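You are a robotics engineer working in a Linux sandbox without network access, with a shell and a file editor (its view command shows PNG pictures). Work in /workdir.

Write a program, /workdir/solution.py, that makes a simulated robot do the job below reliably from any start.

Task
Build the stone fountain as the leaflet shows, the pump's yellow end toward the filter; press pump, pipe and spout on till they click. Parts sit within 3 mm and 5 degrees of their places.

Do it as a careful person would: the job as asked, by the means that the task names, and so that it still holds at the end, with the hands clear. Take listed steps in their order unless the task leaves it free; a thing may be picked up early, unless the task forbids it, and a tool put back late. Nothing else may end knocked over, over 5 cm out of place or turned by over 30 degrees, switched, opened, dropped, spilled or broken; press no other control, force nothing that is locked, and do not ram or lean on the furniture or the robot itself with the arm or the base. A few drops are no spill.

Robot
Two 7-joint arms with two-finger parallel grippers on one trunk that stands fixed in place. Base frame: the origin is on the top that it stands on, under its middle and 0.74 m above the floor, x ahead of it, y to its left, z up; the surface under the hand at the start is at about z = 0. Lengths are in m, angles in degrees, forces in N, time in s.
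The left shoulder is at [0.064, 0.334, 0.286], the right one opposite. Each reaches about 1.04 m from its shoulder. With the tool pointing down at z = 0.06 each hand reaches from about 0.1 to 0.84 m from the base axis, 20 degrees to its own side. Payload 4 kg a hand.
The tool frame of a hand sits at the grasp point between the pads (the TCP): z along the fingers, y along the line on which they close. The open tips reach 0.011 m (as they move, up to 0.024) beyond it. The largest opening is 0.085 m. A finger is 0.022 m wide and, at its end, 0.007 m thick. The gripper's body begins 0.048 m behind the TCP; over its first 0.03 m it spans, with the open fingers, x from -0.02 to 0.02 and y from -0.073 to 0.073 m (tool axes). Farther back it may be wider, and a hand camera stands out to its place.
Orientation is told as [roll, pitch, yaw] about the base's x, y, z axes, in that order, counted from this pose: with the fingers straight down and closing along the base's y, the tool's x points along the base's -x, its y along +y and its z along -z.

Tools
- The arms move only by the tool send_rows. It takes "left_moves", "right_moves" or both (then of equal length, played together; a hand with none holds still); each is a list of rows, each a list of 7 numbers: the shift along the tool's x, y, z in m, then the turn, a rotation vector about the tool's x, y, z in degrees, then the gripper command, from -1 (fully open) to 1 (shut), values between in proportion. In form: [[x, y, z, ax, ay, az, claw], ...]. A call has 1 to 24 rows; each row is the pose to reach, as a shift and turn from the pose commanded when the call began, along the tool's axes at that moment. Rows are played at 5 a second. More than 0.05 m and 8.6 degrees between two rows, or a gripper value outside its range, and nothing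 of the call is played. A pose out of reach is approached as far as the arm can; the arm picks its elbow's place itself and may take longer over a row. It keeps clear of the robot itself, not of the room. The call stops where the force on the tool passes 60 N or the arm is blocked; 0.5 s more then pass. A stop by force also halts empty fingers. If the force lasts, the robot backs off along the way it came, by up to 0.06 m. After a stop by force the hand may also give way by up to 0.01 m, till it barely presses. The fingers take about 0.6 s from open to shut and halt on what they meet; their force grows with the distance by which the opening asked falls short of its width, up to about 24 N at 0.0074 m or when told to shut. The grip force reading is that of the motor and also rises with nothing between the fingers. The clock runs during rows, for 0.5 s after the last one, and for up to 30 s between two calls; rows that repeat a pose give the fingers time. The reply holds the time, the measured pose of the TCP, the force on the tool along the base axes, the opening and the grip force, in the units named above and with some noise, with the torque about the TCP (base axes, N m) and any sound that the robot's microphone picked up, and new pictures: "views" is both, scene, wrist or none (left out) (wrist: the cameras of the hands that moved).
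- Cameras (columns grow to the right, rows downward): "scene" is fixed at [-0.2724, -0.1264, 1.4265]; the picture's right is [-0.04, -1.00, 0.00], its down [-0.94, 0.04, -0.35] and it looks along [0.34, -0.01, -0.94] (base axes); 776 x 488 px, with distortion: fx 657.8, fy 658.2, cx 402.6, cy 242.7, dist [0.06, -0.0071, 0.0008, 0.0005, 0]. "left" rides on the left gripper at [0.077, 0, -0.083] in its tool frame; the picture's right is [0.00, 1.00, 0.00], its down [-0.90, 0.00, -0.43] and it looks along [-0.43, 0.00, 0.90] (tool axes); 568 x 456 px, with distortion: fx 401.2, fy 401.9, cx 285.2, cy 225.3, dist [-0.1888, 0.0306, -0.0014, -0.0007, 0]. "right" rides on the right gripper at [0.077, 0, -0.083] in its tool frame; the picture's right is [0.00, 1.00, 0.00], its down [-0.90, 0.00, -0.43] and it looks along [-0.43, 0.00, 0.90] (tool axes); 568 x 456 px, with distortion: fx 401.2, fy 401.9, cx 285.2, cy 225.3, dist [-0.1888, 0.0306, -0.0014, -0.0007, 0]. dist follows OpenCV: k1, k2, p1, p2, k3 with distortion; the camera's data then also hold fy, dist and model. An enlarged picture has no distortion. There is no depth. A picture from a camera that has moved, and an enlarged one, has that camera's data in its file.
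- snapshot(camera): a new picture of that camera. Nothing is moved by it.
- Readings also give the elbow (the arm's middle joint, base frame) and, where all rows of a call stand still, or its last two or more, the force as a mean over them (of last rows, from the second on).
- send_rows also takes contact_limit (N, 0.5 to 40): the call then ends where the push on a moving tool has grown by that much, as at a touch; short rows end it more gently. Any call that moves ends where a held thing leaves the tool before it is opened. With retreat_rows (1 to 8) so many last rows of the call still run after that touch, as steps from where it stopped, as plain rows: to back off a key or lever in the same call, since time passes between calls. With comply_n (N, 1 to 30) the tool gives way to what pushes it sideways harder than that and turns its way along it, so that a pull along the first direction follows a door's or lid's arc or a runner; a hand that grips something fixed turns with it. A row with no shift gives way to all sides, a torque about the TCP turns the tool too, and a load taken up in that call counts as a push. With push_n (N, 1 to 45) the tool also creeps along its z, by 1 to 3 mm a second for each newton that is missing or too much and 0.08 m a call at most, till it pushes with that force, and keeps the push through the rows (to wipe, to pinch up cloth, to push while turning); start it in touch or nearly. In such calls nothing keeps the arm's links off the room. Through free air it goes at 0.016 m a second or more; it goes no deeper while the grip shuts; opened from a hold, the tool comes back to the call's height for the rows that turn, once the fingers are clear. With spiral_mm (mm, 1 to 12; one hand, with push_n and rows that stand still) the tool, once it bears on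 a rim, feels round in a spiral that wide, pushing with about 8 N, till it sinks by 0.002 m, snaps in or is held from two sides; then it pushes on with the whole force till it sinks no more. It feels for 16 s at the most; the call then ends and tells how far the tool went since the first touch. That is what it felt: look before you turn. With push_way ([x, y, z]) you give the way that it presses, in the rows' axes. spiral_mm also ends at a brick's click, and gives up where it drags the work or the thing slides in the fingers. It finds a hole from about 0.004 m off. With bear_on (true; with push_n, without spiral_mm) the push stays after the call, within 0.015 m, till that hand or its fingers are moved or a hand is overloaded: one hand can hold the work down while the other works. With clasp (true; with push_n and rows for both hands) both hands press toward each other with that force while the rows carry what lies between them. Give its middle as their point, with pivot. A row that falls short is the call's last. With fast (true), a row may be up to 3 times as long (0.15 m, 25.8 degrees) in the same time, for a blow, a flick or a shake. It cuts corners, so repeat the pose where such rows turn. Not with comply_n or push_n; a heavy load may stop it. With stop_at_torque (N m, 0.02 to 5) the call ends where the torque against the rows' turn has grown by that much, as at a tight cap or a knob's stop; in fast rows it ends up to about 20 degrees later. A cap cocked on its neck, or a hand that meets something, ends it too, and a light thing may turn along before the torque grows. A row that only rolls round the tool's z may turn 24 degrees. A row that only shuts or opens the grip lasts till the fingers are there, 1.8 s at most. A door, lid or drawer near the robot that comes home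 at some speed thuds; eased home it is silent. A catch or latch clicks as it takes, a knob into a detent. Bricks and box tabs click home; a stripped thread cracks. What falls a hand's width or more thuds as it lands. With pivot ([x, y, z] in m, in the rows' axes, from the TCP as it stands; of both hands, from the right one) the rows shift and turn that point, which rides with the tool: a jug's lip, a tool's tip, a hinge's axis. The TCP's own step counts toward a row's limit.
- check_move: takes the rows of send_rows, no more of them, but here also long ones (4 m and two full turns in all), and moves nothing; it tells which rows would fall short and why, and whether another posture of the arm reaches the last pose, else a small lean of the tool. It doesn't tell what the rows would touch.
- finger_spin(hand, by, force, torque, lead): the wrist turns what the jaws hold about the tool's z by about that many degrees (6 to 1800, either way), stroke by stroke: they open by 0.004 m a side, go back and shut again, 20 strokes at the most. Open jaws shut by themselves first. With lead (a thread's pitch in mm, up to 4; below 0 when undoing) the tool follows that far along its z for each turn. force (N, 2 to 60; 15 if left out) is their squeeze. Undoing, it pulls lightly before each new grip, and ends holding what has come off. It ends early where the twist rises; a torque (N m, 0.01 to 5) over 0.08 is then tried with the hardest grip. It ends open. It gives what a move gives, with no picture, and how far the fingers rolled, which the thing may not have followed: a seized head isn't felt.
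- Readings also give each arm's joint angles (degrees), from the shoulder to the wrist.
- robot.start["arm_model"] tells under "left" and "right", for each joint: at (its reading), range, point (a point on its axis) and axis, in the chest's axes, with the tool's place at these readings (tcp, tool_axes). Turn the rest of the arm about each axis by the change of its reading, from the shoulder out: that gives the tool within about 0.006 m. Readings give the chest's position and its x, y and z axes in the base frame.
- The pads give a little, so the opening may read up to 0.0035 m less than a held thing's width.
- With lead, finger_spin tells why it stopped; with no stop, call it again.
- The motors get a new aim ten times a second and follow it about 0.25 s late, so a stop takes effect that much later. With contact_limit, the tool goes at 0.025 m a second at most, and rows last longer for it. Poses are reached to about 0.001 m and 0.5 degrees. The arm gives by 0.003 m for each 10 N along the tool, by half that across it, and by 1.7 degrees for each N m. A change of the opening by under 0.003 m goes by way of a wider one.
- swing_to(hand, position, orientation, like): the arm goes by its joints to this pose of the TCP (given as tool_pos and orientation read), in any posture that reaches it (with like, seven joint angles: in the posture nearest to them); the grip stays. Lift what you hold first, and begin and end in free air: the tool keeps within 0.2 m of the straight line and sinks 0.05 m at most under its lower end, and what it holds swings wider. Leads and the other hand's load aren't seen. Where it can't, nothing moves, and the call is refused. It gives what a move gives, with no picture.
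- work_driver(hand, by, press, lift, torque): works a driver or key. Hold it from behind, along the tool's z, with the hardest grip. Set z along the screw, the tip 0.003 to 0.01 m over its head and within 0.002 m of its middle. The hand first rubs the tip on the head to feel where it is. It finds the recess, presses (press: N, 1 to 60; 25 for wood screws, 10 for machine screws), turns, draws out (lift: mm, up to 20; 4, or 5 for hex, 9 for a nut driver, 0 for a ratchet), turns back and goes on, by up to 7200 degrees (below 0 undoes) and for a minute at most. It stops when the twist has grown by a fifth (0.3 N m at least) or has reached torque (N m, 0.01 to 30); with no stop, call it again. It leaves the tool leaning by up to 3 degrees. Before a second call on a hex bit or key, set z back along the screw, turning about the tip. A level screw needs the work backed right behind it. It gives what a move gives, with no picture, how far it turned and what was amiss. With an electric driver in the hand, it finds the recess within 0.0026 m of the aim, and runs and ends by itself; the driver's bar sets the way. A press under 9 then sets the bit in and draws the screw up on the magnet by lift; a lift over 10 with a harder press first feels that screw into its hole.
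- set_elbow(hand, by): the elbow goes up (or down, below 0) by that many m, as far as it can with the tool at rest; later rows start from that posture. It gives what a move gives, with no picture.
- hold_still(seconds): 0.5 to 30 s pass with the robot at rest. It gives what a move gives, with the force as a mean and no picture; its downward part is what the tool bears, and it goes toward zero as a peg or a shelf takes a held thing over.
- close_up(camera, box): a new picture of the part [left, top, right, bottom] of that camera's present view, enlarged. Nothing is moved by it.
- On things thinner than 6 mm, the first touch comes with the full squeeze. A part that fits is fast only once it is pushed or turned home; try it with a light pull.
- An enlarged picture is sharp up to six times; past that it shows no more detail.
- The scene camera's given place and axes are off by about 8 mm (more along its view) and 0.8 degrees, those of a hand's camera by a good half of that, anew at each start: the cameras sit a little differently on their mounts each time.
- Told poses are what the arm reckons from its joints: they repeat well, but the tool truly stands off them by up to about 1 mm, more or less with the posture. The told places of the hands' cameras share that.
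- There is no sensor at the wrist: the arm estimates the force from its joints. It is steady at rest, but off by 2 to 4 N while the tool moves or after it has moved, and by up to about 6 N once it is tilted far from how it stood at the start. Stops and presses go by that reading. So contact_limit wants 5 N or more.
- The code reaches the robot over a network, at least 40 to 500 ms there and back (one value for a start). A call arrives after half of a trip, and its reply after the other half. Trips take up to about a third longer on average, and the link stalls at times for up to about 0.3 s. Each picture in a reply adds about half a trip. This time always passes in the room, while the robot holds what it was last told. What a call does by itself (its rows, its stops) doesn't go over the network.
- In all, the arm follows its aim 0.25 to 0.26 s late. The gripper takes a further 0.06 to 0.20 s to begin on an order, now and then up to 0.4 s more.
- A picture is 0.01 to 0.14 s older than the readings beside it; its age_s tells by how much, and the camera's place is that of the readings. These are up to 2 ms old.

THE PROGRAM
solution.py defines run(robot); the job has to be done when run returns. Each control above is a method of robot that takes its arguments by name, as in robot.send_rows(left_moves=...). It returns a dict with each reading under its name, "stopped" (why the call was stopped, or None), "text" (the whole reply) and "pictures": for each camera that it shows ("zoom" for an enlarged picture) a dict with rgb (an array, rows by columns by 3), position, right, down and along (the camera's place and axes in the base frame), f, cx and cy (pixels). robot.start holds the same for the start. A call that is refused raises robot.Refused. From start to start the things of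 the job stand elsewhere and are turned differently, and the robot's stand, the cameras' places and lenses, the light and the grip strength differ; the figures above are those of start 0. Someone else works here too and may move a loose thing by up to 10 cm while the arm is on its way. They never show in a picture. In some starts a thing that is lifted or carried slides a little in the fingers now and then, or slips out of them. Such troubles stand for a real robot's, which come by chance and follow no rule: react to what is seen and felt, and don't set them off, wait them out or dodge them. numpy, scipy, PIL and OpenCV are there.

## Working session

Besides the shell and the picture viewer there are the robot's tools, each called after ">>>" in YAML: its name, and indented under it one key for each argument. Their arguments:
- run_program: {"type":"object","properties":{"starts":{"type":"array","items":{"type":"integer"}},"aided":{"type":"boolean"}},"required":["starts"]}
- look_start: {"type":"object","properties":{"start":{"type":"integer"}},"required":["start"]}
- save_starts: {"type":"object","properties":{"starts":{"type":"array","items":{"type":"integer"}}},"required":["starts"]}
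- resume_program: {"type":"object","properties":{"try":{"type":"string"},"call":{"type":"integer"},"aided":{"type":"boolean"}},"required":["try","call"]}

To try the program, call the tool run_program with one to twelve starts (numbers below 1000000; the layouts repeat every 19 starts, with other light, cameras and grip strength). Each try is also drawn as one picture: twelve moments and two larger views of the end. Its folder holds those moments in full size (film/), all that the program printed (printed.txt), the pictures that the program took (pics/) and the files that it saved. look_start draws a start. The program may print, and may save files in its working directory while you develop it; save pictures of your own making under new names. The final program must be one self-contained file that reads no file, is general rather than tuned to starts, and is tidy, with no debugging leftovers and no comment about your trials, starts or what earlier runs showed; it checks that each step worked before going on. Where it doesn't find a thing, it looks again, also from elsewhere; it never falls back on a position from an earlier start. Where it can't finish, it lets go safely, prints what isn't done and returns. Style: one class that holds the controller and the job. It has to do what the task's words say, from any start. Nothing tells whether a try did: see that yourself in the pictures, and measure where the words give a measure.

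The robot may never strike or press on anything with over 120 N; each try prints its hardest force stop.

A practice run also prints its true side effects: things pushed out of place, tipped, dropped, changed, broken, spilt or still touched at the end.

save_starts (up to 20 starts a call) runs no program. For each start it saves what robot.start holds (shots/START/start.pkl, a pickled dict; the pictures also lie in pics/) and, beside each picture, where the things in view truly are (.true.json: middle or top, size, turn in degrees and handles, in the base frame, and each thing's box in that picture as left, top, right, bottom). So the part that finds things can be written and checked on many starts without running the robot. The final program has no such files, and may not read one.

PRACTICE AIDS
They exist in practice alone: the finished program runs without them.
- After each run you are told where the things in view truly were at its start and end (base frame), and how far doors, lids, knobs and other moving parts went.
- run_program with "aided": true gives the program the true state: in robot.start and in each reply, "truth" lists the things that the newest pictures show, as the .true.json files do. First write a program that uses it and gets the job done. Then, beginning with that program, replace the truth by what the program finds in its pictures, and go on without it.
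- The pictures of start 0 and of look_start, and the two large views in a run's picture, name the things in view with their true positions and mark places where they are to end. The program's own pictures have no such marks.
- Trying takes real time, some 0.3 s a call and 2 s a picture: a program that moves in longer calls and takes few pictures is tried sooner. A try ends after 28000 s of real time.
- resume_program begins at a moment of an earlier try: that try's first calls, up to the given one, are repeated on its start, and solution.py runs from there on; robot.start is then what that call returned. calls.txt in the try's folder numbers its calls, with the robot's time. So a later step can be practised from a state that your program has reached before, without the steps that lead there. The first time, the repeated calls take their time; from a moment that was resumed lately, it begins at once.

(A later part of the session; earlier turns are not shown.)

```bash
cd /workdir && cat dev/p/5_find.py && cat dev/p/6_motion.py
```

```text
# Finding things

# How far (mm along x, y, z and degrees about them) a thing that rests on the table may be from a guess.
RESTING = 4, 4, 0.7, 0.3, 0.3, 7


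def patches(view, colours):
    """Convex outlines of the picture's patches in these colours."""
    mask = cv2.morphologyEx(coloured(view, *colours).astype(np.uint8), cv2.MORPH_OPEN, np.ones((3, 3)))
    borders = cv2.findContours(cv2.morphologyEx(mask, cv2.MORPH_CLOSE, np.ones((5, 5))), cv2.RETR_EXTERNAL, cv2.CHAIN_APPROX_SIMPLE)[0]
    return [cv2.convexHull(border)[:, 0] for border in borders if cv2.contourArea(border) > 25]


def match_patch(item, view, patch, attitudes, floor):
    """Poses, one for each attitude, of a thing that rests at a height and fills a patch; and how far their outlines miss it."""
    ways = rings((1, 0), sides=16)[:, :2]
    wanted = (patch @ ways.T).max(0)
    frames = np.array([pose(axes=axes) for axes in attitudes])
    frames[:, 2, 3] = floor - apply(frames, item.hull)[..., 2].min(1)
    pixels = np.tile(wanted @ ways / 8, (len(frames), 1))
    for _ in range(3):
        frames[:, :3, 3] = ground(view, pixels, frames[:, 2, 3])
        miss = wanted - (project(view, apply(frames, item.hull)) @ ways.T).max(1)
        pixels += miss @ ways / 8
    return frames, np.abs(miss).mean(1) / wanted.mean()


def in_sight(view, item, frame):
    return visible(view, apply(frame, item.inside), item.shape).mean() > 0.6


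def colour_share(view, item, frame):
    """How much of a thing at this pose shows its own colours, each in its place."""
    points = apply(frame, item.inside)
    if OLIVE in item.colours and abs(frame[2, 2]) > 0.99:
        # Seen from above, the upright pipe mirrors what it stands on, except in its mouth.
        points = apply(frame if frame[2, 2] > 0 else upended(item, frame), item.shape[1].points)
    seen = visible(view, points, item.shape)
    share = (at_points(view, coloured(view, *item.colours), points) & seen).sum() / max(seen.sum(), 10)
    if YELLOW in item.colours:
        yellow = at_points(view, ndimage.binary_dilation(coloured(view, YELLOW)), apply(frame, item.hull * 0.93))
        share *= 1 if item.hull[yellow, 0].sum() > 0 else 0.3
    return share


def measure(item, views, guesses, spread):
    """The pose of a thing near one of the guesses, and how well edges and colours bear it out."""
    fits = [fit(item.shape, guess, views, pose(apply(guess, item.inside).mean(0)), spread) for guess in guesses]
    return best_of((frame, support * min(1, np.mean([colour_share(view, item, frame) for view in views]) / 0.55))
                   for frame, support in fits)


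def slid(item, known, frame):
    """A known pose, shifted and turned on its support as little as it takes to match a measured one."""
    frames = frame @ like_turns(item)
    axes = level(frames[apart(frames, known)[1].argmin()] @ inv(known))[:3, :3] @ known[:3, :3]
    return pose((*apply(frame, item.middle)[:2], apply(known, item.middle)[2]), axes) @ pose(-item.middle)


def like_turns(item):
    return yaws(np.arange(item.alike) * 360 / item.alike)


def upended(item, frame):
    """The pose in which a part's main body fills the same space the other way up."""
    return frame @ pose(item.shape[0].points[:, 2].max() * Z, turn(Y, 180))


def settled(item, frame):
    """The pose that a part comes to rest in when it is let go just above the table."""
    tops = np.array(item.attitudes)[:, 2] @ frame[:3, :3].T
    frame = pose(frame[:3, 3], righting(tops[tops[:, 2].argmax()]) @ frame[:3, :3])
    return up(-apply(frame, item.hull)[:, 2].min()) @ frame


def handholds(item, frame):
    """Pairs of a part's holds and of the poses that it can be taken to lie in."""
    either_way = item.reversible and not item.clicks and tilt(frame) > 45
    return list(product(item.holds, [frame, upended(item, frame)] if either_way else [frame]))


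def best_of(fits):
    return max(fits, key=lambda each: each[1], default=(None, 0.0))


def half_hidden_turns(name):
    """Turns of a thing that only its finer features tell apart."""
    angles = {'basin': range(0, 360, 15), 'cover': range(0, 60, 10)}.get(name, (0, 180) if THINGS[name].alike == 1 else (0,))
    return yaws(angles)


def look_alikes(name, frame):
    """Poses in which a part's main body fills much the same space as in this one."""
    item = PARTS[name]
    if name in ('pump', 'filter'):
        middle = up(item.shape[0].points[:, 2].max() / 2)
        return [frame @ middle @ pose(axes=axes) @ inv(middle) for axes in Rotation.create_group('O').as_matrix()]
    return [side @ each for side in (frame, upended(item, frame))[:len(item.attitudes)] for each in half_hidden_turns(name)]


def likeness(item, frames, view, image, blur):
    """For many poses, how well the silhouette lies on contrasts and the body on the thing's colour, the image's last channel."""
    def look_up(pixels):
        return cv2.remap(image, pixels.reshape(len(frames), -1, 2).astype(np.float32), None, cv2.INTER_LINEAR,
                         borderMode=cv2.BORDER_REPLICATE)

    pixels = project(view, apply(frames, item.hull[::len(item.hull) // 45]))
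    corners = np.take_along_axis(pixels, (pixels @ rings((1, 0), sides=16)[:, :2].T).argmax(1)[..., None], 1)[:, None]
    sides = np.roll(corners, -1, 2) - corners
    points = corners + np.array([0.1, 0.37, 0.63, 0.9])[:, None, None] * sides
    across = unit(sides[..., ::-1] * [1, -1]) * (blur + 0.5)
    step = look_up(points - across) - look_up(points + across)
    contrast = step[..., :3] ** 2 @ [4, 4, 1]
    weight = np.tile(np.sqrt(norm(sides[:, 0], axis=2)) + 1e-6, 4)
    edge = np.average(contrast / (contrast + 0.2 ** 2) + step[..., 3], 1, weight)
    return (edge + 0.3) * look_up(project(view, apply(frames, item.inside[:30])))[..., 3].mean(1)


def tumbled(item, views, places, free_space):
    """The likeliest poses, in any attitude, of a part whose middle is near one of these places, by ever finer random samples."""
    random, count = np.random.default_rng(0), 9000
    frames = np.tile(np.eye(4), (count, 1, 1))
    frames[:, :3, :3] = turn(Z, random.uniform(0, 360, count)) @ random.choice(item.attitudes, count)
    frames[:, :3, 3] = random.choice(places, count)
    size = norm(item.hull - item.middle, axis=1).mean()
    for scatter, keep in zip(np.geomspace(0.006, 0.0007, 12), np.geomspace(150, 10, 12).astype(int)):
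        brood = np.repeat(frames, max(1500 // len(frames), 1), 0)
        steps = random.normal(0, scatter, (len(brood), 6)) * random.random((len(brood), 1))
        brood[:, :3, 3] += steps[:, :3] * [1, 1, 2]
        brood[:, :3, :3] = Rotation.from_rotvec(2 * steps[:, 3:] / size).as_matrix() @ brood[:, :3, :3]
        score = 0
        for view in views:
            blur = 0.7 * scatter * view.f / norm(view.pose[:3, 3] - places.mean(0))
            image = cv2.GaussianBlur(np.dstack([view.tint, view.hints]).astype(np.float32), (0, 0), blur)
            score += likeness(item, brood @ pose(-item.middle), view, image, blur).reshape(len(frames), -1)
        frames = brood.reshape(len(frames), -1, 4, 4)[np.arange(len(frames)), score.argmax(1)]
        points = apply(frames, item.inside[:12] - item.middle)
        frames = frames[np.argsort(-score.max(1) * (np.minimum(free_space(points), points[..., 2]) > -0.004).mean(1) ** 2)[:keep]]
    return frames @ pose(-item.middle)


def mottling(item, view, frame):
    """The fine pattern on the top face of a stone, without its smooth shading, as a unit vector."""
    grid = np.mgrid[-0.055:0.055:0.001, -0.03:0.03:0.001]
    points = np.column_stack([grid.reshape(2, -1).T, np.full(grid[0].size, item.hull[:, 2].max())])
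    seen = (clearance(item.shape, points * [1.12, 1.12, 0.99], 0) < 0) & (norm(points[:, :2], axis=1) > 0.009)
    seen &= visible(view, apply(frame, points), item.shape)
    grey = at_points(view, view.tint[..., 2], apply(frame, points))
    shading = np.transpose([np.prod((30 * points[:, :2]) ** powers, 1) for powers in product(range(6), repeat=2) if sum(powers) < 6])
    grey = grey - shading @ np.linalg.lstsq(shading * seen[:, None], grey * seen, rcond=None)[0]
    grey, mask = grey.reshape(grid[0].shape), seen.reshape(grid[0].shape).astype(float)
    fine, coarse = (ndimage.gaussian_filter(grey * mask, blur) / (ndimage.gaussian_filter(mask, blur) + 1e-9) for blur in (1, 2))
    return unit(((fine - coarse).clip(-0.03, 0.03) * mask * ndimage.gaussian_filter(mask, 1.5) ** 3).ravel())


def top_evidence(name, views, frame, pattern):
    """How much the upper face of a part speaks for (above 0) or against its being the top: by a stone's pattern, by the pump's nozzle."""
    if pattern is not None:
        return (max(pattern @ mottling(PARTS[name], view, frame) for view in views) - 0.35) / 2
    if name == 'pump':
        mouth = apply(frame, rings((0, 41), (2, 41), (4, 41), sides=8) / 1000)
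        if np.median([np.ptp(at_points(view, view.tint[..., 2], mouth)) for view in views]) < 0.3:
            return -0.1
    # A stone without a pattern has never been lifted, so it cannot have turned over.
    return 0.2 if name in STONES else 0.04


def find_fallen(name, views, guesses, pattern, free_space):
    """The pose and score of a part that lies roughly like one of the guesses."""
    def merit(fitted):
        frame, score = fitted
        corners = apply(frame, item.hull)
        score += 20 * min(free_space(corners).min() + 0.002, corners[:, 2].min() + 0.002, 0)
        return score + top_evidence(name, views, frame, pattern) if tilt(frame) < 75 else score

    item, loose = PARTS[name], (2, 2, 3, 5, 5, 4)
    frame, _ = measure(item, views, guesses[:6], loose)
    frame, score = max((measure(item, views, [each], loose) for each in look_alikes(name, frame)), key=merit)
    if item.reversible and tilt(frame) > 90:
        frame = upended(item, frame)
    if item.round:
        frame = frame @ yaws([np.degrees(np.arctan2(-frame[2, 1], -frame[2, 0]))])[0]
    # It likelier rests on a face than leans on something.
    tops = [top for top in np.array(item.attitudes)[:, 2] @ frame[:3, :3].T if top[2] > 0.5]
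    flat = [pose(apply(frame, item.middle), righting(top) @ frame[:3, :3]) @ pose(-item.middle) for top in tops]
    flat = [measure(item, views, [each], (3, 3, 4, 0.3, 0.3, 8)) for each in flat]
    return max([each for each in flat if merit(each) > merit((frame, score)) - 0.04], key=merit, default=(frame, score))


def find_leaflet(views):
    """The pose of the leaflet, whose pale board faces the robot, or None."""
    shares = np.linspace(0.02, 0.98, 25)[:, None]
    slope = unit(BOARD[3] - BOARD[0])
    sides = (BOARD[0], BOARD[1], slope), (BOARD[0], BOARD[3], X), (BOARD[1], BOARD[2], -X)
    inner, outer = (np.vstack([a + shares * (b - a) + offset * inward for a, b, inward in sides]) / 1000 for offset in (6, -7))
    frames = np.array([pose((x, y, 0), turn(Z, yaw)) for x, y, yaw in
                       product(np.arange(0.35, 0.85, 0.008), np.arange(-0.5, 0.3, 0.008), range(-102, -77, 4))])
    score = 0
    for view in views:
        pale = np.pad(ndimage.binary_closing(coloured(view, PAPER), iterations=2)[1:-1, 1:-1], 1)
        hits = at_points(view, pale, apply(frames, inner).reshape(-1, 3)) & ~at_points(view, pale, apply(frames, outer).reshape(-1, 3))
        hits = (hits & in_picture(view, apply(frames, outer).reshape(-1, 3))).reshape(len(frames), 3, -1).mean(2)
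        score = np.maximum(score, hits)
    best = (score[:, 0] * (0.3 + score[:, 1] + score[:, 2])).argmax()
    return frames[best] if score[best, 0] > 0.4 and score[best, 1:].max() > 0.2 else None


class FountainBuilder:
    """Controls the two arms and does the job. A step that fails raises RuntimeError and is taken again."""

    def __init__(self, robot):
        self.robot, self.readings = robot, robot.start
        self.random = np.random.default_rng(0)
        self.arms = [self.new_arm('left'), self.new_arm('right')]
        self.places = {'mast': pose(), 'unseen': pose(), 'wall': pose(0.6 * X), 'side': pose(-0.55 * Y)}
        self.places.update({f'{arm.name} foot': pose(arm.points[0] * [1, 1, 0]) for arm in self.arms})
        self.built, self.fallen, self.last_seen, self.patterns = ['basin'], set(), {}, {}
        self.table_tint, self.patience = {}, dict.fromkeys(PARTS, 35)
        self.clicked, self.basin_in_doubt, self.setbacks, self.slides_made = set(), False, 0, 0

    def new_arm(self, name):
        arm = upright_arm(self.readings['arm_model'][name], self.readings['chest position'])
        arm.name, arm.width, arm.parked, arm.goal, arm.failed = name, OPEN, False, PARKED, []
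        arm.load = arm.grip = arm.hold = None
        arm.aim = self.tool(arm)
        arm.lens = self.readings['pictures'][name]
        arm.mount = inv(arm.aim) @ camera_pose(arm.lens)
        return arm

    # Readings and room to move

    def tool(self, arm):
        axes = Rotation.from_euler('xyz', self.readings[f'{arm.name}_orientation'], degrees=True).as_matrix()
        return pose(self.readings[f'{arm.name}_tool_pos'], axes @ TOOL_DOWN)

    def joints(self, arm):
        return np.array(self.readings[f'{arm.name}_joint angles'])

    def opening(self, arm):
        return self.readings[f'{arm.name}_opening']

    def missing(self):
        return [name for name in PARTS if name not in self.built]

    def other(self, arm):
        return self.arms[arm is self.arms[0]]

    def balls(self, arm, joints, width, laden=False):
        """Centres for each posture, and radii, of the balls round an arm, its hand and, if laden, its load."""
        frames, hand = link_frames(arm, joints), hand_balls(width)
        if laden and arm.load:
            load = THINGS[arm.load]
            points = apply(arm.grip, np.vstack([load.inside[:40], load.hull[::len(load.hull) // 30]]))
            hand = np.vstack([hand, np.column_stack([points, np.zeros(len(points))])])
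        centres = [apply(frames[:, link], [[*arm.points[0, :2], height]]) for link, height, _ in ARM_BALLS]
        centres.append(apply(frames[:, 6] @ arm.tool, hand[:, :3]))
        return np.concatenate(centres, 1), np.append([radius for *_, radius in ARM_BALLS], hand[:, 3])

    def gaps(self, arm, joints, width, skip=None, laden=False, others=None):
        """For each posture, how far each moving ball is from the room, the other arm and the arm's own root."""
        centres, radii = self.balls(arm, joints, width, laden)
        other = self.other(arm)
        far_centres, far_radii = self.balls(other, self.joints(other) if others is None else others, OPEN)
        big = far_radii > 0.015
        gap = (norm(centres[:, :, None] - far_centres[:, big], axis=3) - far_radii[big]).min(2) - 0.012
        gap[:, 10:] = np.minimum(gap[:, 10:], (norm(centres[:, 10:, None] - centres[:, None, :6], axis=3) - radii[:6]).min(2))
        gap = np.minimum(gap, centres[..., 2]) - radii
        for name, frame in self.places.items():
            if name != skip:
                margin = 0.008 if name in ('wall', 'side', 'leaflet') else 0
                gap = np.minimum(gap, clearance(THINGS[name].shape, apply(inv(frame), centres), radii + margin))
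        gap[:, :10] -= 0.015
        return gap[:, 4:]

    def free_space(self, name, points, radius=0):
        """How far balls are from everything but one thing."""
        return np.min([clearance(THINGS[other].shape, apply(inv(frame), points), radius)
                       for other, frame in self.places.items() if other != name], 0)

    def table_space(self, name, points, radius=0):
        """How far balls are from the table's edges and from everything but one thing."""
        aside = np.abs(points[..., 1] - self.places['basin'][1, 3]) if 'basin' in self.places else 0
        return np.minimum(np.minimum(points[..., 0] + 0.055, 0.57 - aside) - radius, self.free_space(name, points, radius))

    def ways_out(self, name, frame, tools, width):
        """For tool poses at a part, the cost and direction of drawing both clear: steeply if there is room, else along the fingers."""
        balls, hull = hand_balls(width), PARTS[name].hull
        centres, corners = apply(tools, balls[:, :3]), apply(frame, hull[::len(hull) // 12])
        fits = self.free_space(name, centres, balls[:, 3]).min(1) > 0
        costs, ways = np.full(len(tools), np.inf), unit(Z - tools[:, :3, 1] * tools[:, 2:3, 1])
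        guided = self.rise(name, frame) > 0.04 or (name == 'pipe' and tilt(frame) < 20)
        for toll, way in [(0, ways.copy()), (2, -tools[:, :3, 2])][:2 - guided]:
            index = np.flatnonzero(fits & (costs > toll))
            shifts = np.linspace(0, HOVER, 12)[:, None, None, None] * way[index, None]
            room = self.free_space(name, centres[index, :FINGER_BALLS] + shifts, balls[:FINGER_BALLS, 3]).min((0, 2))
            overlap = np.maximum(-self.free_space(name, corners + shifts[::2]), 0).max(2)
            cost = np.where(room > 0, toll + 3 * shortfall(room, 0.005) + 1500 * (overlap.max(0) - overlap[0]), np.inf)
            better = cost < costs[index]
            costs[index[better]], ways[index[better]] = cost[better], way[index[better]]
        return costs, ways

    def stances(self, arm, targets, lifts, width, skip=None):
        """For each tool pose, the cost of coming onto it from where it is shifted by its lift, and the best posture to begin in."""
        costs, tops, lifts = np.full(len(targets), np.inf), np.zeros((len(targets), 7)), np.broadcast_to(lifts, (len(targets), 3))
        index, top = postures(arm, shifted(targets, lifts))
        joints, cost = top, (top[:, 2] / 90) ** 2 + (top[:, 4] / 110) ** 4 + np.abs(top - self.joints(arm)).max(1) / 200
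        cost += sum(8 * shortfall(np.abs(top - each).max(1), 70) for each in arm.failed)
        for share in (1, 0.5, 0) if lifts.any() else (1,):
            if len(index):
                joints, there = follow(arm, joints, shifted(targets[index], share * lifts[index]), 3)
                room = joint_room(arm, joints)
                gaps = self.gaps(arm, joints, OPEN if share == 1 else width, skip, others=PARKED)
                cost = cost + shortfall(room, 25) + 20 * shortfall(room, 11) + 0.4 * shortfall(np.abs(joints[:, 5]), 15)
                cost = cost + 0.7 * shortfall(gaps, 0.02).sum(1) + 4 * shortfall(gaps[:, :8].min(1), 0.03)
                good = there & (room > 3) & (gaps.min(1) > 0)
                index, top, joints, cost = index[good], top[good], joints[good], cost[good]
        for k in np.argsort(-cost):
            costs[index[k]], tops[index[k]] = cost[k], top[k]
        return costs, tops

    def can_reach(self, arm, target, width, skip=None, margin=0.0):
        """Whether the tool can go from where it is straight to a pose."""
        joints, start = [self.joints(arm)], self.tool(arm)
        change = inv(start) @ target
        change = np.append(change[:3, 3], Rotation.from_matrix(change[:3, :3]).as_rotvec())
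        for share in (0.25, 0.5, 0.75, 1):
            joints, there = follow(arm, joints, start @ nudge(share * change))
            if not there[0] or joint_room(arm, joints)[0] < 2 or self.gaps(arm, joints, width, skip, True).min() < margin:
                return False
        return True

    # Moves

    def note(self, reply):
        """Keeps a reply's readings and whether a click was heard; returns why the call was stopped, if it was."""
        self.readings = reply
        if 'snap' in str(reply.get('heard', '')):
            self.clicked.update(self.missing()[:1])
        return reply['stopped']

    def move(self, arm, target, step=0.02, rest=0, **options):
        """Moves the tool along a straight line; returns why it was stopped, if it was."""
        change = inv(arm.aim) @ target
        row = np.append(change[:3, 3], Rotation.from_matrix(change[:3, :3]).as_rotvec(degrees=True))
        count = int(np.clip(np.ceil(max(norm(row[:3]) / step, norm(row[3:]) / 6)), 1, 24 - rest))
        rows = [[*(row * min(k / count, 1)).tolist(), 1 - 2 * arm.width / OPEN] for k in range(1, count + rest + 1)]
        stopped = self.note(self.robot.send_rows(**{f'{arm.name}_moves': rows}, **options))
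        short = stopped or 'push_n' in options or apart(self.tool(arm), target)[0] > 0.0055
        arm.aim, arm.parked = self.tool(arm) if short else target, False
        return stopped

    def set_fingers(self, arm, width):
        arm.width = float(min(width, OPEN))
        self.move(arm, arm.aim, rest=1)

    def swing(self, arm, start, goal):
        """Goes straight from one posture to another, by halves where the tool's path is too curved for one swing."""
        path = tool_poses(arm, np.linspace(start, goal, 20))
        places, angles = path[:, :3, 3], Rotation.from_matrix(path[-1, :3, :3] @ TOOL_DOWN).as_euler('xyz', degrees=True)
        reply = None
        if (norm(places - np.linspace(places[0], places[-1], 20), axis=1).max() < 0.15
                and places[:, 2].min() > places[[0, -1], 2].min() - 0.03):
            try:
                reply = self.robot.swing_to(hand=arm.name, position=places[-1].tolist(), orientation=angles.tolist(), like=goal.tolist())
            except self.robot.Refused:
                if np.abs(goal - start).max() < 20:
                    raise
        if reply is None:
            self.swing(arm, start, (start + goal) / 2)
            self.swing(arm, (start + goal) / 2, goal)
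            return
        stopped = self.note(reply)
        arm.aim = self.tool(arm) if stopped else path[-1]
        self.check_load(arm)
        if stopped:
            raise RuntimeError(f'the {arm.name} arm was stopped on its way')

    def way_cost(self, arm, way):
        """The cost of a chain of postures: for its length, for coming near things, and for carrying a part high or over them."""
        joints = np.vstack([np.linspace(a, b, int(np.abs(a - b).max() / 2.5) + 3) for a, b in zip(way, way[1:])])
        gaps, places = self.gaps(arm, joints, arm.width, laden=True).min(1), tool_poses(arm, joints)[:, :3, 3]
        run = np.append(0, norm(np.diff(places, axis=0), axis=1).cumsum())
        wanted = np.minimum(np.minimum(gaps[0] + 0.2 * run, gaps[-1] + 0.2 * (run[-1] - run)), 0.025)
        if (gaps < np.minimum(wanted - 0.004, 0.005)).any():
            return np.inf
        cost = ((wanted - gaps).max() / 0.005) ** 2 + np.abs(np.diff(way, axis=0)).max(1).sum() / 100 + 0.2 * len(way)
        if arm.load:
            below = [clearance(THINGS[name].shape, apply(inv(frame), places * [1, 1, 0]), 0) < 0.045
                     for name, frame in self.places.items() if name not in self.built[1:]]
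            cost += np.diff(run) @ (40 * places[1:, 2] + 8 * np.any(below, 0)[1:])
        return cost

    def travel(self, arm, goal):
        """Takes the arm to a posture by the best of a number of ways, with ever wider detours while none is clear."""
        start, arm.goal, arm.parked = self.joints(arm), goal, False
        best = np.array([start, goal]) if not arm.load else route(arm, start, goal, np.zeros((2, 3)), 0, np.zeros(3))
        least = self.way_cost(arm, best)
        for attempt in range(200):
            if least < (attempt - 25 * bool(arm.load)) / 2 + 3:
                break
            lifts = self.random.uniform(0.01, min(0.08 + attempt / 400, 0.3), (2, 1)) * (self.random.random((2, 1)) < 0.6)
            lifts = lifts * unit(Z + self.random.normal(0, attempt / 400, (2, 3)))
            way = route(arm, start, goal, lifts, self.random.random(), self.random.normal(0, 0.01 + attempt / 1200, 3))
            if attempt > 40 and attempt % 2 and not arm.load:
                raised = [1, self.random.uniform(0, 0.8), 1, self.random.uniform(0.5, 1), 1, 1, 1]
                way = np.array([start, start * raised, goal * raised, goal])
            cost = self.way_cost(arm, way)
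            if cost < least:
                least, best = cost, way
        if np.isinf(least):
            raise RuntimeError(f'the {arm.name} arm has no clear way')
        for a, b in zip(best, best[1:]):
            self.swing(arm, a, b)

    def park(self, arm):
        if not arm.parked:
            self.travel(arm, PARKED)
            if arm.width < OPEN and not arm.load:
                self.set_fingers(arm, OPEN)
            arm.parked = True

    def check_load(self, arm):
        """Raises if the load was felt to go, or if the fingers have closed further than it allows."""
        gone = 'left the tool' in str(self.readings['stopped'])
        if arm.load and (gone or self.opening(arm) < max(arm.width + 0.0012, arm.hold.width / 2)):
            name, arm.load = arm.load, None
            self.lose(name, self.tool(arm) @ arm.grip)
            raise RuntimeError(f'the {name} is not between the fingers')

    def lose(self, name, frame):
        """Notes that a part lies somehow, perhaps near this pose."""
        self.places.pop(name, None)
        self.fallen.add(name)
        self.last_seen[name] = frame
```

```bash
cd /workdir && cat mk.sh mkd.sh lg.sh && cat dev/tail.py && ls dev && ls runs | tail -20
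```

```text
#!/bin/bash
cd /workdir; cat dev/p/[1-9]*.py > dev/fountain.py
if [ "$1" = final ]; then cp dev/fountain.py solution.py; else cat dev/fountain.py dev/debug.py $1 > solution.py; fi
python3 -m py_compile solution.py && wc -l dev/fountain.py
#!/bin/bash
# mkd.sh 'python expr for DROP'
cd /workdir; ./mk.sh dev/tail.py; echo "DROP.update($1)" >> solution.py
#!/bin/bash
# lg.sh RUN : short log of setbacks
grep -E "^(DROP|INSPECT|SLIDE|setback|EXAMINE|EXC|PLAN.*(staged|cost [0-9][0-9])|HOME.*False [0-9]\.|HOME.*False [0-9][0-9]\.|[A-Za-z]*Error|not put)" /workdir/runs/$1/log.txt | sed 's/setback: the //; s/is not between the fingers/fell/' | cut -c1-130 | uniq -c | sed 's/^ *1 //' | head -${2:-40}
_fit = fit
FITS = []
def fit(shape, guess, views, about, spread):
    r = _fit(shape, guess, views, about, spread)
    name = next((n for n, t in THINGS.items() if t.shape is shape), 'pads')
    FITS.append((name, guess, [getattr(v, 'n', 0) for v in views], about, spread, r)); return r
DROP = {}
class Dev(FountainBuilder):
    left = None; dropped = ()
    def insert(s, arm, name):
        if not hasattr(s, 'dice'): s.dice = np.random.default_rng()
        if DROP.pop('askew ' + name, 0):
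            seat = PARTS[name].seat; PARTS[name].seat = seat @ yaws([DROP.get('angle', 7)])[0]
            try: super().insert(arm, name)
            finally: PARTS[name].seat = seat
            s.places[name] = s.seats(name)[0]; return
        if name not in s.dropped and s.dice.random() < DROP.get(name, 0):
            s.dropped += (name,); s.left = s.dice.uniform(0.05, 0.19)
        return super().insert(arm, name)
    def advance(s, name):
        if DROP.pop('over ' + name, 0):
            s.lay_aside(name); s.places[name] = s.places[name] @ pose(2 * PARTS[name].middle * Z, turn(X, 180)); s.fallen.add(name)
        if name == 'pump' and DROP.pop('pump over', 0):
            s.places[name] = upended(PARTS[name], s.places[name]); s.fallen.add(name)
        if name == 'pipe' and DROP.pop('flip', 0):
            p = s.transfers(name, s.places[name], s.rests(name, turn(Y, 35)), ANY_LEAN)[0]
            s.pick(name, p); s.set_down(p.arm, p.target[None]); s.lose(name, p.target); s.locate(name)
            if s.places[name][:3, 2] @ p.target[:3, 2] > 0: s.places[name] = upended(PARTS[name], s.places[name])
            print('FLIPPED', s.places[name][:3, 2], p.target[:3, 2]); return
        return super().advance(name)
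    def swing(s, arm, a, b):
        if s.left is not None and arm.load:
            Q = np.linspace(a, b, 30); near = norm(tool_poses(arm, Q)[:, :2, 3] - s.places['basin'][:2, 3], axis=1) < s.left
            if near.any():
                k = near.argmax(); s.left = None; super().swing(arm, a, Q[k]); w = arm.width
                print('DROP', arm.load, s.tool(arm)[:3, 3]); arm.width = arm.hold.width + 0.006
                s.move(arm, pose(0.04 * unit((s.places['basin'] - arm.aim)[:3, 3] * [1, 1, 0]) + 0.01 * Z) @ arm.aim, step=0.012); s.set_fingers(arm, w); s.check_load(arm)
                return
        return super().swing(arm, a, b)
    def look(s, arm, around=None):
        if s.robot.n > DROP.get('calls', 1500): raise SystemError('too many calls')
        v = super().look(arm, around); v.n = s.robot.n
        names = {id(t.shape): n for n, t in THINGS.items()}
        s.views[v.n] = (SimpleNamespace(pose=v.pose, f=v.f, centre=v.centre, balls=v.balls) if len(s.views) > 8 else v, dict(why=traceback.extract_stack()[-2].name, hiding=[(names.get(id(sh), sh), F) for sh, F in v.hiding], table=s.table_tint[arm.name if arm else 'scene'],
                                truth={k: t for k, t in s.robot.truth.items() if t['n'] == v.n}, tool=s.tool(arm) if arm else None))
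        return v
    def true(s, name, F):
        t = s.robot.truth.get(name)
        if not t or F is None: return ''
        h = THINGS[name].hull; c = apply(F, (h.min(0) + h.max(0)) / 2 * [0, 0, 1]); a = 360 / THINGS[name].alike
        return f"err {(c - t['centre']) * 1000} yaw {(np.degrees(np.arctan2(F[1, 0], F[0, 0])) - t['yaw'] + a / 2) % a - a / 2:.1f} tilt {tilt(F):.1f}/{t['tilt']} foot {t['foot_top_z'][0]}" + ('' if t['n'] >= s.robot.n - 1 else ' (old)')
    def plan(s, name, *a):
        t = time.process_time(); p = super().plan(name, *a)
        if not p: print('PLAN', name, 'none: staged slide'); return p
        print('PLAN', name, p.arm.name, f'cost {p.cost:.1f} lean {lean_of(p.tool):.0f}', 'direct' if p.direct else 'staged', f'w{p.hold.width*1000:.0f}', p.joints.round(), f'{time.process_time() - t:.1f}s'); return p
    def removal(s, name):
        p = super().removal(name); print('SLIDE/REMOVAL', name, p and f'{p.arm.name} cost {p.cost:.1f} lean {lean_of(p.tool):.0f} sink {p.hold.sink}'); return p
    def slide_free(s, name):
        print('SLIDE', s.robot.n, name, short(s.places[name]), 'r', norm((s.places[name] - s.places['basin'])[:2, 3])); return super().slide_free(name)
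    def inspect(s, names):
        k = len(FITS)
        try: super().inspect(names)
        finally: print('INSPECT', s.robot.n, [(f[0][:3], round(float(f[5][1]), 2), round(float(apart(f[5][0], f[1])[1]), 1)) for f in FITS[k:]])
    def survey(s, view, wanted=None, *a):
        old = dict(s.places); k = len(FITS); super().survey(view, wanted, *a)
        print('SURVEY', view.n, 'lost', [n for n in old if n not in s.places], 'new', [n for n in s.places if n not in old], 'moved', [n for n in old if n in s.places and apart(old[n], s.places[n])[0] > 0.01],
              *([wanted, np.array([f[5][1] for f in FITS[k:] if f[0] == wanted]), s.true(wanted, s.places.get(wanted))] if wanted else []))
    def measure_load(s, arm, **kw):
        g = arm.grip; k = len(FITS); n = arm.load
        try: return super().measure_load(arm, **kw)
        finally: print('LOAD', s.robot.n, n, np.array([f[5][1] for f in FITS[k:]]), 'change', short(inv(g) @ arm.grip), s.true(n, s.tool(arm) @ arm.grip))
    def sight(s, arm, name, *a):
        o = PARTS[name].onto; old = s.places[o]
        try: return super().sight(arm, name, *a)
        finally: print('SIGHT', s.robot.n, o, f'{FITS[-1][5][1]:.2f}', 'change', (s.places[o] - old)[:3, 3] * 1000, s.true(o, s.places[o]))
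    def is_home(s, name):
        r = super().is_home(name); d, a = apart(s.seats(name), s.places[name]); print('HOME', name, r, f'{d.min()*1000:.1f}mm {a.min():.1f}deg', s.true(name, s.places[name])); return r
    def examine(s, name, spot):
        r = super().examine(name, spot); print('EXAMINE', s.robot.n, name, spot, f'{r[1]:.2f}', s.true(name, r[0])); return r
    def calibrate(s, arm, views):
        r = super().calibrate(arm, views); print('CAL', arm.name, f'{FITS[-1][5][1]:.2f}', short(arm.mount)); return r
def run(robot):
    import sys
    out = sys.stdout; sys.stdout = open('log.txt', 'w', buffering=1); tap = Tap(robot); b = Dev(tap); b.views = {}
    try: b.build()
    except Exception: print('EXC', traceback.format_exc()[-700:])
    finally:
        sys.stdout = out
        pickle.dump(({n: dict(d, pose=v.pose, f=v.f, centre=v.centre, balls=v.balls) for n, (v, d) in b.views.items()}, FITS), open('views.pkl', 'wb'))
        print('built', len(b.built) - 1, f'cpu {time.process_time():.0f}', *[l.strip().replace('setback: the ','').replace(' is not between the fingers',' fell')[:80] for l in open('log.txt') if l[0].islower() or 'Error' in l][:12], sep='; ')
P.pkl
__pycache__
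base.py
cal.py
col.py
debug.py
fake.py
fing.py
fountain.py
kin.py
leaf.py
leaf2.py
p
sf2.py
shapefit.py
t_ends.py
t_exam.py
t_fall.py
t_load.py
t_pat.py
t_pat2.py
t_pat3.py
t_plan.py
t_slide.py
t_slips.py
t_stand.py
t_stock.py
t_survey.py
t_track.py
t_way.py
t_why.py
tail.py
tail_hand.py
vis.py
x1.py
x2.py
xlib.py
038_start57
038_start58
038_start59
038_start60
038_start61
038_start62
038_start63
039_start64
039_start65
039_start76
039_start77
039_start78
039_start79
040_start80
040_start81
040_start82
040_start83
040_start84
041_start95
041_start98
```

```bash
cd /workdir && cat dev/p/2_things.py && ./lg.sh 041_start95 30 && cat dev/t_exam.py
```

```text
# Shapes: lists of convex pieces

def solid(points, edges=True):
    """A convex piece that is in the way of hands and sight; with edges, its outline is looked for."""
    hull = ConvexHull(np.asarray(points, float) / 1000)
    return SimpleNamespace(points=hull.points[hull.vertices], planes=np.unique(hull.equations.round(6), axis=0), edges=edges)


def contour(points):
    """A mere outline that is seen from above, such as the mouth of a hole."""
    return SimpleNamespace(points=np.asarray(points, float) / 1000, planes=None, edges=True)


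def rings(*profile, sides=48):
    """Points of a turned shape, from (radius, height) pairs."""
    return np.vstack([turn(Z, np.arange(sides) * 360 / sides) @ [radius, 0, height] for radius, height in profile])


def block(low, high, bevel=0.0):
    """Points of a box with rounded edges."""
    ways = np.array([way for way in product(range(3), repeat=3) if max(way) == 2])
    corner = np.subtract(high, low) / 2 - bevel + bevel * unit(ways)
    return (np.add(low, high) / 2 + np.array(list(product((-1, 1), repeat=3)))[:, None] * corner).reshape(-1, 3)


def basin_shape():
    shape = [contour(rings((108, 30), (110, 55), (110, 60.4), (107.9, 64), sides=72)), solid(rings((100, 0), (100, 13.5)), False)]
    section = np.array([(88, 0, 14), (103, 0, 14), (111, 0, 64), (96, 0, 64)])
    for angle in range(0, 360, 20):
        shape.append(solid(np.vstack([section @ turn(Z, angle), section @ turn(Z, angle + 20)]), False))
    for near, far, top in ((-26.8, 26.8, 22), (27.9, 55.3, 26)):
        walls = (near, -21.8, near + 3, 21.8), (far - 3, -21.8, far, 21.8), (near, -21.8, far, -18.8), (near, 18.8, far, 21.8)
        shape += [solid(block((x0, y0, 14), (x1, y1, top))) for x0, y0, x1, y1 in walls]
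    return shape


def cover_shape():
    holes = np.vstack([rings((58, 4), sides=12), rings((78, 4), sides=18)])
    return [solid(rings((96, 0), (96, 4), sides=96)), solid(rings((16, 4), (16, 19)), False), contour(rings((16, 19))),
            contour(rings((6.7, 19)))] + [contour(hole + rings((2, 0), sides=16)) for hole in holes]


def stone_shape(half_length, half_width, height, bevel, waves):
    """A bevelled oval with a hole; waves gives the cosine and sine terms of its uneven radius, in per cent."""
    angles = np.radians(np.arange(0, 360, 7.5))
    radius = 1 + sum(c * np.cos(k * angles) + s * np.sin(k * angles) for k, (c, s) in enumerate(waves, 1)) / 100
    edge = rings((1, 0)) * radius[:, None] * [half_length, half_width, 0]
    levels = (0.88, 0), (1, bevel), (1, height - bevel), (0.88, height)
    return [solid(np.vstack([edge * scale + z * Z for scale, z in levels])), contour(rings((6.9, height - 0.5)))]


# Colours: ranges of log(red / green), log(blue / green) and log(green), counted from the table's own

TABLE = (-0.12, -0.045, -1.1), (0.07, 0.09, 0.5)
TEAL = (-0.6, -0.3, -1.5), (0.03, -0.045, 0.8)
DARK = (0.1, -0.45, -3.0), (0.45, -0.04, -0.1)
PALE = (0.06, -0.42, -0.7), (0.45, -0.08, 2.0)
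GLARE = (0.075, -0.1, 0.25), (0.3, -0.01, 2.0)  # pale things that are overexposed
PAPER = (0.12, -0.42, -0.25), (0.45, -0.1, 2.0)
RED = (0.5, -0.8, -1.8), (1.4, -0.25, 0.5)
GREEN = (-0.15, -1.1, -1.2), (0.3, -0.36, 0.8)
COPPER = (0.38, -1.5, -2.5), (1.6, -0.25, 1.2)
OLIVE = (0.0, -1.2, -2.5), (0.4, -0.2, 0.3)  # copper that mirrors the basin
WOOD = (0.33, -1.1, -1.0), (0.75, -0.42, 0.8)
YELLOW = (0.15, -2.5, -1.5), (0.8, -0.45, 1.0)

PLAY = 0.014   # how much wider than a part the fingers open beside it


def thing(shape, *colours, alike=1, **more):
    """A thing with its foot at the origin; it looks the same in `alike` turns about its upright axis."""
    points = np.vstack([piece.points for piece in shape])
    solids = [piece.points for piece in shape if piece.planes is not None]
    random = np.random.default_rng(0)
    sizes = np.array([ConvexHull(corners).area for corners in solids])
    inside = np.array([random.dirichlet([0.4] * 3) @ random.choice(solids[k], 3)
                       for k in random.choice(len(solids), 90, p=sizes / sizes.sum())])
    return SimpleNamespace(shape=shape, colours=colours, alike=alike, points=points, hull=points[ConvexHull(points).vertices],
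                           inside=inside, middle=(points.min(0) + points.max(0)) / 2, round=alike > 6, **more)


def hold(point, width, sink, across=Y, cost=0):
    """The fingers close on a point where a part is `width` wide, and reach `sink` further down; across None is any way round."""
    return SimpleNamespace(point=np.divide(point, 1000), width=width / 1000, gape=width / 1000 + PLAY, sink=sink / 1000,
                           across=across, cost=cost)


def nip(place):
    """The same hold with the very tips of fingers that barely open, for where there is little room."""
    return SimpleNamespace(**{**vars(place), 'gape': place.width + 0.006, 'sink': 0.0021, 'cost': place.cost + 10})


def part(shape, *colours, onto, seat, entry, holds, leans, lying=(), tipped=(), yaw=0, heavy=False, **more):
    """A thing that is built in.

    It ends at `seat`, turned by `yaw`, in the frame of the thing `onto`, and is guided over the last `entry` mm.
    `leans` are the least, the best and the greatest lean of the hand that puts it in.
    `lying` are the turns (axis, angle) in which it comes to rest when it has fallen over.
    `tipped` are the angles at which it can be stood on an edge, so that it lies down when it is let go.
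    """
    return thing(shape, *colours, onto=onto, seat=pose(np.divide(seat, 1000), turn(Z, yaw)), entry=entry / 1000, holds=holds,
                 leans=leans, attitudes=[np.eye(3)] + [turn(*each) for each in lying], squeeze=0.008 if heavy else 0.004,
                 tipped=[turn(Y, side * angle) for angle in tipped for side in (1, -1)], **{'clicks': False, 'reversible': False, **more})


def stone(shape, colours, height, yaw, leans, *holds):
    return part(shape, *colours, onto='pipe', seat=(0, 0, height), entry=119 - height, yaw=yaw, holds=holds, leans=leans,
                lying=[(Y, 180)], tipped=[65], heavy=True)


SIDES = [(X, 90), (X, -90), (Y, 90), (Y, -90)]
PARTS = {
    'pump': part([solid(block((-23, -18, 0), (20, 18, 31), 3)), solid(block((18, -18, 0), (23, 18, 31), 2.4)),
                  solid(rings((4.5, 30), (4.5, 40), (3.5, 41), sides=24))], DARK, YELLOW,
                 onto='basin', seat=(0, 0, 14), entry=8, leans=(-20, 22, 45), lying=SIDES + [(X, 180)], clicks=True,
                 holds=[hold((0, 0, 22), 36, 11), hold((0, 0, 24), 46, 9, X, 3), hold((0, 0, 20.5), 41, 8, Z, 8)]),
    'filter': part([solid(block((-10, -18, 0), (10, 18, 32), 1.5))], PALE, GLARE, alike=2,
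                   onto='basin', seat=(41.6, 0, 14), entry=12, leans=(-20, 22, 45), lying=SIDES, reversible=True,
                   holds=[hold((0, 0, 25), 36, 10), hold((0, 0, 20), 20, 10, X, 3), hold((0, 0, 16), 32, 10, Z, 6)]),
    'pipe': part([solid(rings((5.85, 0), (5.85, 119))), contour(rings((4.7, 119)))], COPPER, OLIVE, alike=24,
                 onto='pump', seat=(0, 0, 31), entry=10, leans=(-50, 15, 35), lying=SIDES[2:], tipped=(125, 100, 80, 55),
                 holds=[hold((0, 0, height), 12, 13, None, cost) for height, cost in ((107, 0), (72, 3), (47, 4), (12, 3))],
                 clicks=True, reversible=True),
    'cover': part(cover_shape(), DARK, alike=6,
                  onto='pipe', seat=(0, 0, 7), entry=112, holds=[hold((0, 0, 14), 32, 8, None)], leans=(27, 36, 48), heavy=True),
    'black stone': stone(stone_shape(53.05, 28.9, 23, 6.9, [(-0.64, -2.3), (0, -0.29), (-0.44, -1.48), (-2.33, 0.1), (1.06, 0.59)]),
                         [DARK], 26, 0, (27, 36, 48), hold((4, 0, 12), 57, 9)),
    'red stone': stone(stone_shape(43.7, 26.55, 21.3, 5.5, [(0.23, -0.66), (0, 0.35), (0.03, -1.79), (-2.49, -0.12), (-0.71, 1.49)]),
                       [RED], 49, 25, (17, 30, 50), hold((0, 0, 11), 52, 8)),
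    'green stone': stone(stone_shape(34.55, 23.75, 19.7, 5.1, [(0.53, -1.01), (0, 0.13), (2.92, -0.13), (-2.21, 0), (0.29, -0.29)]),
                         [GREEN], 70.3, -20, (0, 25, 50), hold((-3, 0, 11), 46.6, 8), hold((1, 0, 11), 67.6, 8, X, 10)),
    'white stone': stone(stone_shape(26.55, 20.3, 18, 5.2, [(0.13, 0.37), (0, 0.14), (1.77, 2.11), (-2.32, 0), (0.83, -0.2)]),
                         [PALE, GLARE], 90, 10, (0, 25, 50), hold((0, 0, 10), 39.7, 7), hold((0.7, 0, 10), 52, 7, X, 7)),
    'spout': part([solid(rings((8.5, 0), (8.5, 15))), solid(rings((8.5, 13), (13.3, 17.2), (14.5, 23.2))), contour(rings((13, 23.2)))],
                  COPPER, alike=24, onto='pipe', seat=(0, 0, 109), entry=10, leans=(-30, 15, 45), clicks=True,
                  lying=[(Y, 72), (Y, -72), (Y, 180)], holds=[hold((0, 0, 21), 29, 11, None), hold((0, 0, 7), 17, 3, None, 3)]),
}
STONES = [name for name in PARTS if 'stone' in name]
LOOSE = ['basin', 'stand', *PARTS]
BOARD = np.array([(-210, -94.5, 0), (210, -94.5, 0), (210, 53.5, 267), (-210, 53.5, 267)])
THINGS = {
    'basin': thing(basin_shape(), TEAL),
    'stand': thing([solid(rings((30, 0), (30, 12))), solid(rings((4.5, 12), (4.5, 30)), False)], WOOD, alike=24),
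    **PARTS,
    'leaflet': thing([contour(BOARD), solid(np.vstack([BOARD - 3 * Y, BOARD * [1, 0, 1] + 97 * Y]) * 1.02, False)]),
}
FOOT = thing([solid(rings((47, 0), (47, 150), sides=16), False)])
ROOM = {
    'left foot': FOOT,
    'right foot': FOOT,
    'wall': thing([solid(block((0, -1500, 0), (300, 1500, 1500)), False)]),
    'side': thing([solid(block((-100, -500, 0), (1000, 0, 1000)), False)]),
    'unseen': thing([solid(block((150, -900, 0), (900, 900, 200)), False), solid(block((480, -900, 0), (900, 900, 265)), False)]),
    'mast': thing([solid(rings((50, 0), (50, 50), (42, 88), sides=16), False), solid(block((-120, -26, 88), (72, 26, 104)), False),
                   solid(block((-300, -20, 100), (15, 20, 800)), False), solid(block((-300, -120, 650), (-30, 120, 900)), False)]),
}
THINGS.update(ROOM)


def clearance(shape, centres, radii):
    """How far balls are from a shape, up to 0.05 m."""
    result, radii = np.full(centres.shape[:-1], 0.05), np.broadcast_to(radii, centres.shape[:-1])
    solids = [piece for piece in shape if piece.planes is not None]
    corners = np.vstack([piece.points for piece in solids])
    near = np.maximum(corners.min(0) - centres, centres - corners.max(0)).max(-1) < radii + 0.05
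    centres = centres[near]
    distance = np.min([(centres @ piece.planes[:, :3].T + piece.planes[:, 3]).max(1) for piece in solids], 0)
    result[near] = np.minimum(distance - radii[near], 0.05)
    return result


INSPECT 124 [('fil', 0.84, 0.4), ('fil', 0.84, 0.5)]
cover fell
EXAMINE 148 cover [0.3  0.24 0.01] 0.78 err [ 0.54 -0.13 -2.15] yaw 0.3 tilt 0.2/0 foot 0.0
INSPECT 155 [('fil', 0.87, 0.4), ('fil', 0.87, 0.5)]
PLAN red stone left cost 12.5 lean 15 staged w52 [ 70.  67.  -0.  32. -15.  79.  88.] 1.8s
PLAN green stone right cost 12.0 lean 36 staged w47 [-125.   39.  -41.  130.   27.   60.  155.] 2.9s
green stone fell
EXAMINE 328 green stone [0.36 0.08 0.01] 0.80 err [-0.18  1.48 -0.65] yaw 0.0 tilt 0.1/0 foot 0.0
INSPECT 353 [('bla', 0.12, 1.0), ('bla', 0.51, 40.3), ('lea', 0.8, 0.4), ('lea', 0.8, 0.3), ('sta', 0.93, 0.4), ('gre', 0.83, 0.2)
black stone is not where it was put
HOME black stone False 1.0mm 40.3deg err [ 0.67  0.16 -0.82] yaw 0.2 tilt 0.0/0 foot 0.071
SLIDE/REMOVAL red stone right cost 5.2 lean 29 sink 0.008
HOME black stone False 1.0mm 40.3deg err [ 0.67  0.16 -0.82] yaw 0.2 tilt 0.0/0 foot 0.071
black stone has gone from its place
EXAMINE 390 black stone [ 0.26 -0.18  0.  ] 0.00 err [ 46.61  50.25 -27.27] yaw 12.0 tilt 172.0/0 foot 0.071
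EXAMINE 418 black stone [ 0.27 -0.01  0.  ] 0.38 err [-18.91  67.84 -18.78] yaw -120.7 tilt 157.1/0 foot 0.071
EXAMINE 425 black stone [ 0.26 -0.32  0.  ] 0.42 err [ 42.06 -53.33 -22.37] yaw -91.4 tilt 157.9/0 foot 0.071
EXAMINE 432 black stone [ 0.38 -0.25  0.  ] 0.34 err [ 57.95 -36.97 -16.39] yaw -70.5 tilt 135.3/0 foot 0.071
EXAMINE 439 black stone [ 0.38 -0.11  0.  ] 0.11 err [ 5.02 94.77 71.26] yaw -121.9 tilt 179.9/0 foot 0.071
EXAMINE 449 black stone [ 0.14 -0.11  0.  ] 0.37 err [-227.91  148.81    6.33] yaw 88.7 tilt 107.9/0 foot 0.071
EXAMINE 457 black stone [ 0.14 -0.25  0.  ] 0.38 err [-69.62  11.14 -17.44] yaw -49.3 tilt 164.1/0 foot 0.071
black stone is not to be found
EXAMINE 465 black stone [ 0.26 -0.18  0.  ] 0.00 err [-24.51 -65.16 -22.91] yaw 29.8 tilt 179.9/0 foot 0.071
EXAMINE 489 black stone [ 0.27 -0.01  0.  ] 0.42 err [-17.59  69.28 -22.88] yaw -115.4 tilt 149.9/0 foot 0.071
EXAMINE 496 black stone [ 0.26 -0.32  0.  ] 0.25 err [-53.29 -40.31  10.87] yaw -14.3 tilt 179.9/0 foot 0.071
EXAMINE 503 black stone [ 0.38 -0.25  0.  ] 0.00 err [60.23 24.12 46.54] yaw -4.1 tilt 179.9/0 foot 0.071
EXAMINE 510 black stone [ 0.38 -0.11  0.  ] 0.00 err [ 42.48  53.1  -31.38] yaw -177.4 tilt 180.0/0 foot 0.071
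EXAMINE 517 black stone [ 0.14 -0.11  0.  ] 0.38 err [-226.17  150.14    5.04] yaw 95.7 tilt 108.7/0 foot 0.071
EXAMINE 524 black stone [ 0.14 -0.25  0.  ] 0.13 err [-168.66 -136.57   80.83] yaw -93.5 tilt 179.9/0 foot 0.071
black stone is not to be found
"""t_exam.py RUN n... : redo find_fallen on the examine triple that ends at view n"""
import sys,glob,re,time; sys.path.insert(0,'/workdir/dev')
from fake import *
d=glob.glob('/workdir/runs/*'+sys.argv[1])[0]; ims=[]
for l in open(d+'/log.txt'):
    m=re.match(r'EXAMINE (\d+) (.*?) \[(.*?)\]',l)
    if m and (m[1] in sys.argv[2:] or not sys.argv[2:]):
        n,name,spot=int(m[1]),m[2],np.array(m[3].split(),float); V,F=views(d,[n-4,n-2,n]); vs=list(V.values())
        if len(vs)<3: continue
        b=FountainBuilder(Fake(int(d.split('start')[1])%19%9)); del b.places['unseen'],b.places['side'],b.places['wall']
        b.places.update({k:P for k,t in THINGS.items() for s,P in vs[0].hiding if s is t.shape})
        b.park=b.travel=lambda *a:0; b.look_from_sides=lambda *a,**k:vs; b.stances=lambda a,t,*_:(np.zeros(len(t)),np.zeros((len(t),7)))
        t=time.time(); f,s=b.examine(name,spot); T=vs[-1].truth.get(name) or vs[0].truth.get(name)
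        print(n,name,round(s,2),f is not None and (apply(f,PARTS[name].middle),int(tilt(f))),T and (T['centre'],T['tilt']),f'{time.time()-t:.0f}s')
        ims+=[draw(v,[] if f is None else [(PARTS[name].shape,f)]) for v in vs]
sheet(ims[:9],cols=3,w=440)
```

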